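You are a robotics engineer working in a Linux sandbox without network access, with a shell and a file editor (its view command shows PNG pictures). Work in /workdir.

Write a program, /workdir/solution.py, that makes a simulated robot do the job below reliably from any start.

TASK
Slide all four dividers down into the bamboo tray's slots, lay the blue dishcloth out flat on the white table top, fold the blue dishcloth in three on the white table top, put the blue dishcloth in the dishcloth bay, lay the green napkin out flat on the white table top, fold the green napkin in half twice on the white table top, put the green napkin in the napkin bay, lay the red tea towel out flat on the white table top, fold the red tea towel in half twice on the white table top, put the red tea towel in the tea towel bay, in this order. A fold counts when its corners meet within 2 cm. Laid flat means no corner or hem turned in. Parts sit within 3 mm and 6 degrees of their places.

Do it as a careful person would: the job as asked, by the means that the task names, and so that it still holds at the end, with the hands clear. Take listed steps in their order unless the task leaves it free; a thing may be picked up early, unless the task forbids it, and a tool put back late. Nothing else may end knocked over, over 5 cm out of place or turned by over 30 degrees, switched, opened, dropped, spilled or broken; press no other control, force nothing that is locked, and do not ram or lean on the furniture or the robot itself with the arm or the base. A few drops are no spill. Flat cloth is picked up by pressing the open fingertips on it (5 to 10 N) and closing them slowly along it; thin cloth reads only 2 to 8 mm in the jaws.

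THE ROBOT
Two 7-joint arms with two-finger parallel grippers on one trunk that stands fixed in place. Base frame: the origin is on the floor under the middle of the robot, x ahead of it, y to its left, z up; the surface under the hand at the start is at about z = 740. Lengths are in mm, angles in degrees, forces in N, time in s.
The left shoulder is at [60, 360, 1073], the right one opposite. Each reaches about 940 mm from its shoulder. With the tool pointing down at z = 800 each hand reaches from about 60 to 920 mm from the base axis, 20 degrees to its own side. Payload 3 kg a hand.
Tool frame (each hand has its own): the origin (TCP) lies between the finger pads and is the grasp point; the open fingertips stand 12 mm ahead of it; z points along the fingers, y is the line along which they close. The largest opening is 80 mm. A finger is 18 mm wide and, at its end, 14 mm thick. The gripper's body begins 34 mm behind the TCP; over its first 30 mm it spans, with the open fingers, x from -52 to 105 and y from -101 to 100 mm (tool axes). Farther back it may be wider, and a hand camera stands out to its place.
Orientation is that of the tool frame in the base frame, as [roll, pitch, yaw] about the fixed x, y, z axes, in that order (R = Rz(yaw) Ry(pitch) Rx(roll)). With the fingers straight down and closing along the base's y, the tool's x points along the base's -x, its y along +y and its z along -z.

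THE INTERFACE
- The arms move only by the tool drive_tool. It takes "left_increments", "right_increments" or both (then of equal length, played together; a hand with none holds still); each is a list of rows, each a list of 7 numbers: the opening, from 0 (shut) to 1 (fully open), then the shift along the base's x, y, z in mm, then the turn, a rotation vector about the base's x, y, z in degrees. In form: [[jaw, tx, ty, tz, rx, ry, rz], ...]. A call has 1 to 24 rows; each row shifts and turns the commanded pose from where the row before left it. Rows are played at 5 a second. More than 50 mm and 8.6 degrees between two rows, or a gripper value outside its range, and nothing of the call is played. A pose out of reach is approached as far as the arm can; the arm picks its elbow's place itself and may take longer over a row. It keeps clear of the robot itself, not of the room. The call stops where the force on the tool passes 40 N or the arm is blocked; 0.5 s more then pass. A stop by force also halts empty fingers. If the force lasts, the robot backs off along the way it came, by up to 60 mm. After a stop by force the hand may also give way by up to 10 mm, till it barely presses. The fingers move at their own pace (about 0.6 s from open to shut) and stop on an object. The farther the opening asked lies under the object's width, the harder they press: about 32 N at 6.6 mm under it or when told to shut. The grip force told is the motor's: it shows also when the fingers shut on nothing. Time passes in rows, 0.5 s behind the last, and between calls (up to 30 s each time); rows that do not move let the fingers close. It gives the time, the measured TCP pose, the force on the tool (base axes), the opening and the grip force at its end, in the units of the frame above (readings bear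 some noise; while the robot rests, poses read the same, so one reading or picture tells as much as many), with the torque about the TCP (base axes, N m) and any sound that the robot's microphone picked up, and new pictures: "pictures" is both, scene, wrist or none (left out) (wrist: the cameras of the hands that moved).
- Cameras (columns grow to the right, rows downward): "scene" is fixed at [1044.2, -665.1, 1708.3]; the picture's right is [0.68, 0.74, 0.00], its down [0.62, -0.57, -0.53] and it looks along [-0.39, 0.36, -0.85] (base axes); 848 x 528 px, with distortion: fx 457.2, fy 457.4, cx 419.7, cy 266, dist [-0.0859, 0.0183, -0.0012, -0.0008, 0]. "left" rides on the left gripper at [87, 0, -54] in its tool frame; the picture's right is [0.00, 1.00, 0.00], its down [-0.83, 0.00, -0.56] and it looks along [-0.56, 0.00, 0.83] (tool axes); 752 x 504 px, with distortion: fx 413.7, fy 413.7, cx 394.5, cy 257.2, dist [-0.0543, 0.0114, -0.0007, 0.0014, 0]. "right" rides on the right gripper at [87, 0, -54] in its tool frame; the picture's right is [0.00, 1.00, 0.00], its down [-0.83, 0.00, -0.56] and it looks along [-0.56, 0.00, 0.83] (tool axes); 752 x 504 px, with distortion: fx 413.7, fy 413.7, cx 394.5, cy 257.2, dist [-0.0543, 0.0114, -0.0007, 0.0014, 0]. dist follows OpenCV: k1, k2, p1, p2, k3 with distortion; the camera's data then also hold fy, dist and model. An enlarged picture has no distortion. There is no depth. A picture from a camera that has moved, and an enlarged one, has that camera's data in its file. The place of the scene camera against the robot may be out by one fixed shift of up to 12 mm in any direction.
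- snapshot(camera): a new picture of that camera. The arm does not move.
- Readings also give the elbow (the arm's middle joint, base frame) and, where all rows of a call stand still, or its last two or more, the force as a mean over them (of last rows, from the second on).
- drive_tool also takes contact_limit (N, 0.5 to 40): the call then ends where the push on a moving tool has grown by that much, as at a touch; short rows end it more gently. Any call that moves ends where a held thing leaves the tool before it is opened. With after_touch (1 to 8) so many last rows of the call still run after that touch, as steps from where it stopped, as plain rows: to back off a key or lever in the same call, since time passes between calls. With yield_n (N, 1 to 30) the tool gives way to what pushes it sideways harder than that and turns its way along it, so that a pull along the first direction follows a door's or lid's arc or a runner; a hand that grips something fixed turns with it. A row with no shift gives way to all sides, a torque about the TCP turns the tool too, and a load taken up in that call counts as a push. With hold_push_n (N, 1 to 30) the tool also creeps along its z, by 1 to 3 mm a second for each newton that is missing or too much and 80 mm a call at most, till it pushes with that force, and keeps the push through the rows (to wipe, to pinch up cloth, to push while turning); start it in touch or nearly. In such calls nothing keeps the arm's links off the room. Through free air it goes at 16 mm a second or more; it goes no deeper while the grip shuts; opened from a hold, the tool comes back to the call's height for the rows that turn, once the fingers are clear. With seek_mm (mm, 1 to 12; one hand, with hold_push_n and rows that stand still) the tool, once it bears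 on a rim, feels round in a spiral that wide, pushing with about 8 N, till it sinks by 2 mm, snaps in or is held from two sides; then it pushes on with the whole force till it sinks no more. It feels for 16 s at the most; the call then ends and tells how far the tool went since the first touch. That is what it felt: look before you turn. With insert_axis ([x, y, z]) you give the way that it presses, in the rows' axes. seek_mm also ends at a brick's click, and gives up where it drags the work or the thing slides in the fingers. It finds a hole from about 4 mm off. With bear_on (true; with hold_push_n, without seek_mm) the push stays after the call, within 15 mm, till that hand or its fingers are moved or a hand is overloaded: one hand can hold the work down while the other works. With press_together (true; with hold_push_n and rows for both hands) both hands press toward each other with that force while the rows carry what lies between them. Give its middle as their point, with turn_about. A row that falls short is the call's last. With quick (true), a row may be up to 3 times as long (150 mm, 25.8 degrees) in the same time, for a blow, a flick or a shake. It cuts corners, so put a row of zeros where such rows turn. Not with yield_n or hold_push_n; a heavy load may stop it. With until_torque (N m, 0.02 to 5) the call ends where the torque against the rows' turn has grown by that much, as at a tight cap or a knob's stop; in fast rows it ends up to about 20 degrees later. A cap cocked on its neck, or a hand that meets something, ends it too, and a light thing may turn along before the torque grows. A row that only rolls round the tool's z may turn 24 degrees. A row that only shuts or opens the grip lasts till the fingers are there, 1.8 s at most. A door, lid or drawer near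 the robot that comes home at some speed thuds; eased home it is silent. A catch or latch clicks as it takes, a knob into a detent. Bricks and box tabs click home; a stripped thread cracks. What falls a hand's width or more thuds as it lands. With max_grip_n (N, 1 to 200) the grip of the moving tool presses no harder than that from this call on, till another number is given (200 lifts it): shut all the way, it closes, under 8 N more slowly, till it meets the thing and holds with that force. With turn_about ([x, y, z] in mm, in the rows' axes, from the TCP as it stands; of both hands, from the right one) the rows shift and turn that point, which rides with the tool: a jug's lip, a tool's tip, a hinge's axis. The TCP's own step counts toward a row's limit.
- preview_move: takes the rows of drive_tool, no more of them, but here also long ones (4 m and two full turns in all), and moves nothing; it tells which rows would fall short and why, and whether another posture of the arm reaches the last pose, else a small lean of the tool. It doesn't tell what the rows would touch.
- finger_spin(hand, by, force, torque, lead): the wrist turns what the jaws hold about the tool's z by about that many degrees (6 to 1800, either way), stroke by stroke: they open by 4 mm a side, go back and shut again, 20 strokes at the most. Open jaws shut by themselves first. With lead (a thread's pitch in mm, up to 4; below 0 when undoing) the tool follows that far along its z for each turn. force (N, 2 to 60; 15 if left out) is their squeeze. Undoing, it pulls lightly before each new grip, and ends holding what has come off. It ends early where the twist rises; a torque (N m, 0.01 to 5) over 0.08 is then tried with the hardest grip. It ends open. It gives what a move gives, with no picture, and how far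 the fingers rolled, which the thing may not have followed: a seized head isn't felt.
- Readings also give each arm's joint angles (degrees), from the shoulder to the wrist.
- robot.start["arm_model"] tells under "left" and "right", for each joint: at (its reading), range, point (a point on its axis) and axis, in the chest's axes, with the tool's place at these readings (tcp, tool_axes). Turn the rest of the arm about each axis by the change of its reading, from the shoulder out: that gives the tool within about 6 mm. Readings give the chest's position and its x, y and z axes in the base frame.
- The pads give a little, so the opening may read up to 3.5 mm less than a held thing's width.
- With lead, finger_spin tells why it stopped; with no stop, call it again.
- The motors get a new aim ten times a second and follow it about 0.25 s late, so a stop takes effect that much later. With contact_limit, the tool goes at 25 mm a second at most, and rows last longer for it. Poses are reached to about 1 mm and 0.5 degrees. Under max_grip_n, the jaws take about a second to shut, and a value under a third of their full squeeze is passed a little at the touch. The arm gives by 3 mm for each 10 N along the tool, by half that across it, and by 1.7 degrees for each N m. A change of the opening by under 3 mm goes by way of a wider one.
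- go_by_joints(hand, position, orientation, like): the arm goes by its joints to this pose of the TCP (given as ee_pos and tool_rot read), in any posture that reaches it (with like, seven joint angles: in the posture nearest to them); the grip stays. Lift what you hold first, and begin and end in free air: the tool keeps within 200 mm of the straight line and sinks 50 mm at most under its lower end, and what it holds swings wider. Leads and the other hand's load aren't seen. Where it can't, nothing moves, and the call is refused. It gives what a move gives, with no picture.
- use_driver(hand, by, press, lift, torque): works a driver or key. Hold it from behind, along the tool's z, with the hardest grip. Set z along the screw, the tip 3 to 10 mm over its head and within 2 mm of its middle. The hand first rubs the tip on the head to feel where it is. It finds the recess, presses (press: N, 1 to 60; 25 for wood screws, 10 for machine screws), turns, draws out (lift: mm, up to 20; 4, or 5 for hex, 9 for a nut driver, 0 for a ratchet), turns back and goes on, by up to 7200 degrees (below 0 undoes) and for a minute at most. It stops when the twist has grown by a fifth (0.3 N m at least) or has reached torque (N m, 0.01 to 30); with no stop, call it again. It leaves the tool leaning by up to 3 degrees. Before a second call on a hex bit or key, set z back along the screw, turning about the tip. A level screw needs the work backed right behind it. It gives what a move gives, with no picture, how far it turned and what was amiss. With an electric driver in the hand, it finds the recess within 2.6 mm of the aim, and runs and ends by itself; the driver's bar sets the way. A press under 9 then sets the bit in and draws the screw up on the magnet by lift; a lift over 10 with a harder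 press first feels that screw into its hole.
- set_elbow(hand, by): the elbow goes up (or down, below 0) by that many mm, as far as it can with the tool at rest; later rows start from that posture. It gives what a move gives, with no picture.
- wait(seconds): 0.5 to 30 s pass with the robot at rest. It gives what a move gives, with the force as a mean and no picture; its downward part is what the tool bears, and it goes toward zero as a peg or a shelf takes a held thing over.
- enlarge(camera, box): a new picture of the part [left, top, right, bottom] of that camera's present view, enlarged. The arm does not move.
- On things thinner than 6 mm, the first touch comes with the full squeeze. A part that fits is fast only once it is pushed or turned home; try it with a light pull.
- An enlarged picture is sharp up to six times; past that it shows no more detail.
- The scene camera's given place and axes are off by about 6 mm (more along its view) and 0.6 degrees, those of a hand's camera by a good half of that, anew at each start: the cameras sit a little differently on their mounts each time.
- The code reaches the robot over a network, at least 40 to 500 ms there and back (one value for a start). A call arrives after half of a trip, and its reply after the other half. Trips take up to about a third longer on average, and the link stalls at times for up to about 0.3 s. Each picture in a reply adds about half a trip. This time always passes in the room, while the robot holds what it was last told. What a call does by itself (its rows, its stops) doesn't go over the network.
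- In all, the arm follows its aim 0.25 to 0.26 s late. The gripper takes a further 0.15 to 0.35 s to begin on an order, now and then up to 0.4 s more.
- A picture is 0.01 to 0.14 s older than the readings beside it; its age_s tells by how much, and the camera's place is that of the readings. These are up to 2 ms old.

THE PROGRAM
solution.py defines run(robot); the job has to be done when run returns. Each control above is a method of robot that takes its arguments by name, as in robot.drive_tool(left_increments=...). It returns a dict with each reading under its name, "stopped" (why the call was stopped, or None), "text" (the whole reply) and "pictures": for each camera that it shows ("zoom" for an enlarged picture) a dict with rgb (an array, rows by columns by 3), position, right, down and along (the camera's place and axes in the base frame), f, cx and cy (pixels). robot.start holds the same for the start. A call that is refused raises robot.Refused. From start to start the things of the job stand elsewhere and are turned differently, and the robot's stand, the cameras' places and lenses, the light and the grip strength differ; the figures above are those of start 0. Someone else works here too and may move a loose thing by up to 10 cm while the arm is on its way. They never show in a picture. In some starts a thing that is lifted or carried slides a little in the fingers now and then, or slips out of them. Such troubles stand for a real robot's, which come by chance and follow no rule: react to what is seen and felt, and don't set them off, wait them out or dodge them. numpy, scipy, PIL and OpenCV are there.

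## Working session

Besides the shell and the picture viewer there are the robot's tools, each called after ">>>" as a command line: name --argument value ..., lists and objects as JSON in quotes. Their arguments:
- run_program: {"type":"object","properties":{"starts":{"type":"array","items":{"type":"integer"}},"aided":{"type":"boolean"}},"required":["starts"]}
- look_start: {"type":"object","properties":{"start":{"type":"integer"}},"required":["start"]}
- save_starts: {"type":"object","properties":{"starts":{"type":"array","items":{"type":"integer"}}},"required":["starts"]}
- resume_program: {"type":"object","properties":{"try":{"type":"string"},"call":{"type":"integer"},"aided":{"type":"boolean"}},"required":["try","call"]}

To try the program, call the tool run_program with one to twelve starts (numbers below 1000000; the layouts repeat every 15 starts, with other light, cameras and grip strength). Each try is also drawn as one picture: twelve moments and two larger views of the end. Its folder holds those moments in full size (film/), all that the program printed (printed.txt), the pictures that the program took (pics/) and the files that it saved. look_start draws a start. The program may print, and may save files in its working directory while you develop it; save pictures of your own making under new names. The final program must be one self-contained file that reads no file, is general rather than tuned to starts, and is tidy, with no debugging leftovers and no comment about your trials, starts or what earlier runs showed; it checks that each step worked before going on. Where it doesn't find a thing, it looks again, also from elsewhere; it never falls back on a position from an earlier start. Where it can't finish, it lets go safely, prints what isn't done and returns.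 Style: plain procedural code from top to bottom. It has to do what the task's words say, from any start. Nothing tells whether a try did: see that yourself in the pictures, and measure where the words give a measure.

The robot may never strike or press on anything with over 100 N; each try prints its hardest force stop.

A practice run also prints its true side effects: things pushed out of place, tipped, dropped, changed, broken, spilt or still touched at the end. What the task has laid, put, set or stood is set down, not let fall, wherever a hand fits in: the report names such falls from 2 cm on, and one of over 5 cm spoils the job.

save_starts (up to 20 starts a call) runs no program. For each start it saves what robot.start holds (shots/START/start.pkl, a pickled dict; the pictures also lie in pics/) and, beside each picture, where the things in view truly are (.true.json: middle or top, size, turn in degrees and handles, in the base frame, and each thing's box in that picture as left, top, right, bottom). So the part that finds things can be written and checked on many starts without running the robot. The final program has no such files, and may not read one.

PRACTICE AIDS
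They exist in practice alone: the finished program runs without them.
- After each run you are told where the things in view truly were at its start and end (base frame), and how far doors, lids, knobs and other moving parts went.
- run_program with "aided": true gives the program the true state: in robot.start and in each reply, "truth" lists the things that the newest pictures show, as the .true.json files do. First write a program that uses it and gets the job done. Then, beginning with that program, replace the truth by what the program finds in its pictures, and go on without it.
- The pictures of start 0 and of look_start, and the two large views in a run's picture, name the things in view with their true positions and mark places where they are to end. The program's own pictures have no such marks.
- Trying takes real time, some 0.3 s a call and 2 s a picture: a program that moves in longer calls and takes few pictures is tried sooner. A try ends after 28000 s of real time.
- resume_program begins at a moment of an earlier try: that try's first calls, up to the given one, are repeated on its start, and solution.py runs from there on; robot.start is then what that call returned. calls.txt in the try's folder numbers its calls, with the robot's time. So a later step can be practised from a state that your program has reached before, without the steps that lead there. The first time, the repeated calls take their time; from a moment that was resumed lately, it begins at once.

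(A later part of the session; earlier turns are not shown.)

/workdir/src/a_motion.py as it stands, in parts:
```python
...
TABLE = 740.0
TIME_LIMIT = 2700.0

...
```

View /workdir/tmp/n1.png

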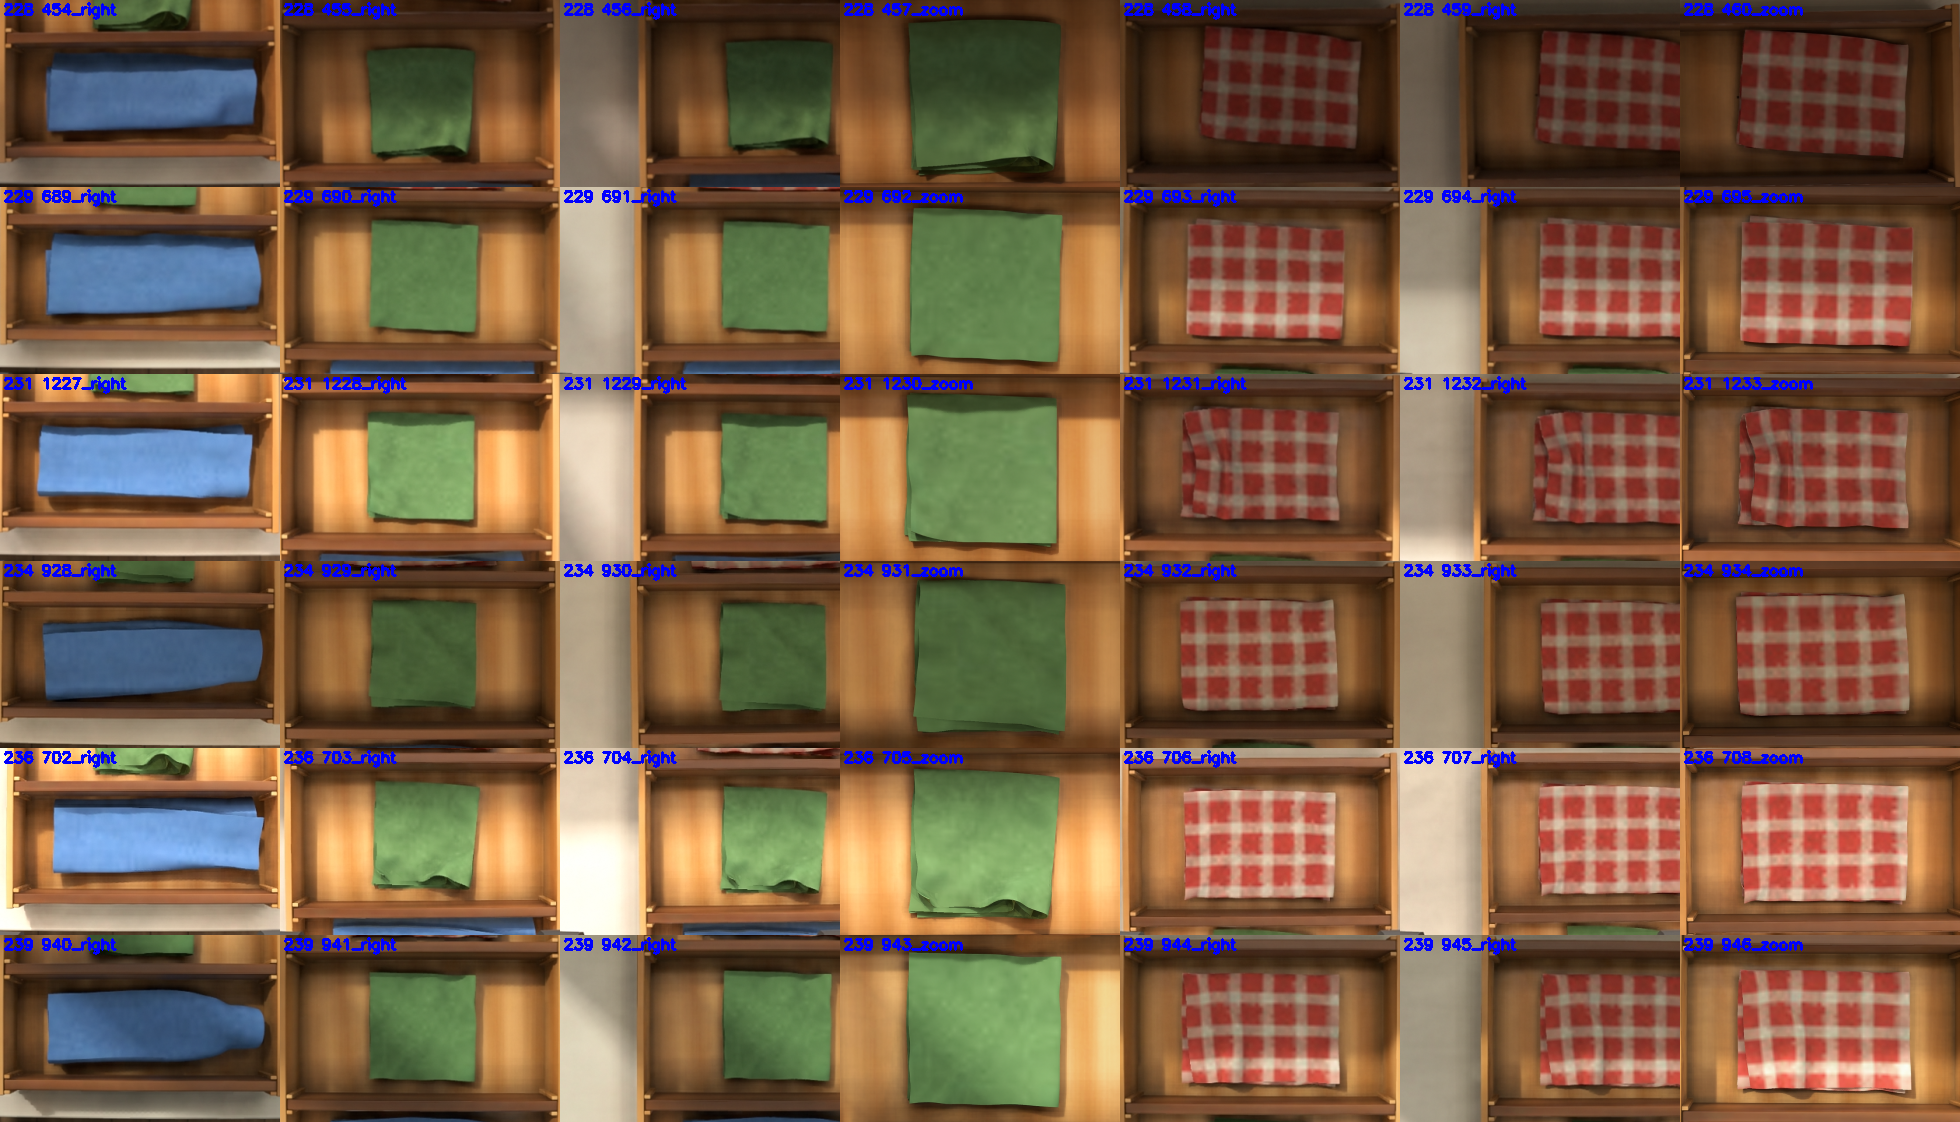

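View /workdir/tmp/n2.png

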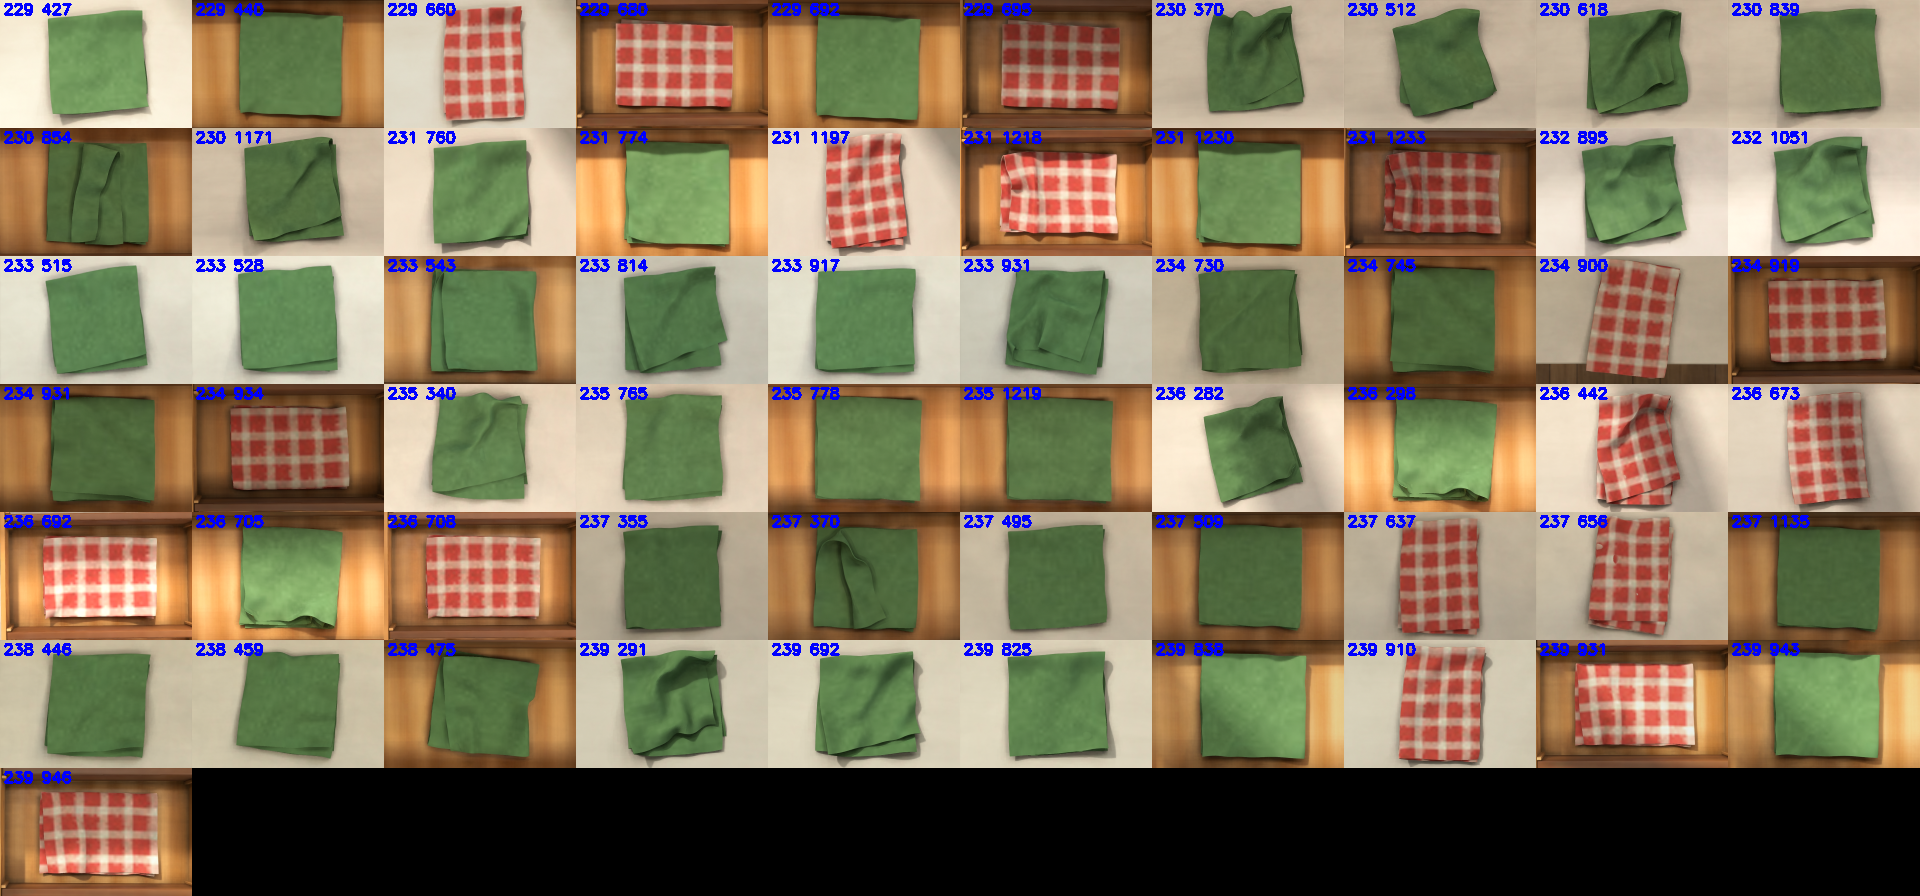

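```bash
cd /workdir && sed -i 's/^TIME_LIMIT = 2700.0/TIME_LIMIT = 9000.0/' solution.py src/a_motion.py && diff old/solution_043.py solution.py; python3 -c "import solution; print(solution.TIME_LIMIT, callable(solution.run))"; grep -nE "open\(|imwrite|truth|note\(|shot\(|watch\(|print\(" solution.py
```

```text
18c18
< TIME_LIMIT = 2700.0
---
> TIME_LIMIT = 9000.0
9000.0 True
265:    picture = state["reply"]["pictures"].get(hand) or state["robot"].snapshot(camera=hand)["pictures"][hand]
272:    cam = state["robot"].snapshot(camera="scene")["pictures"]["scene"]
2028:        print("Not done:", step)
```

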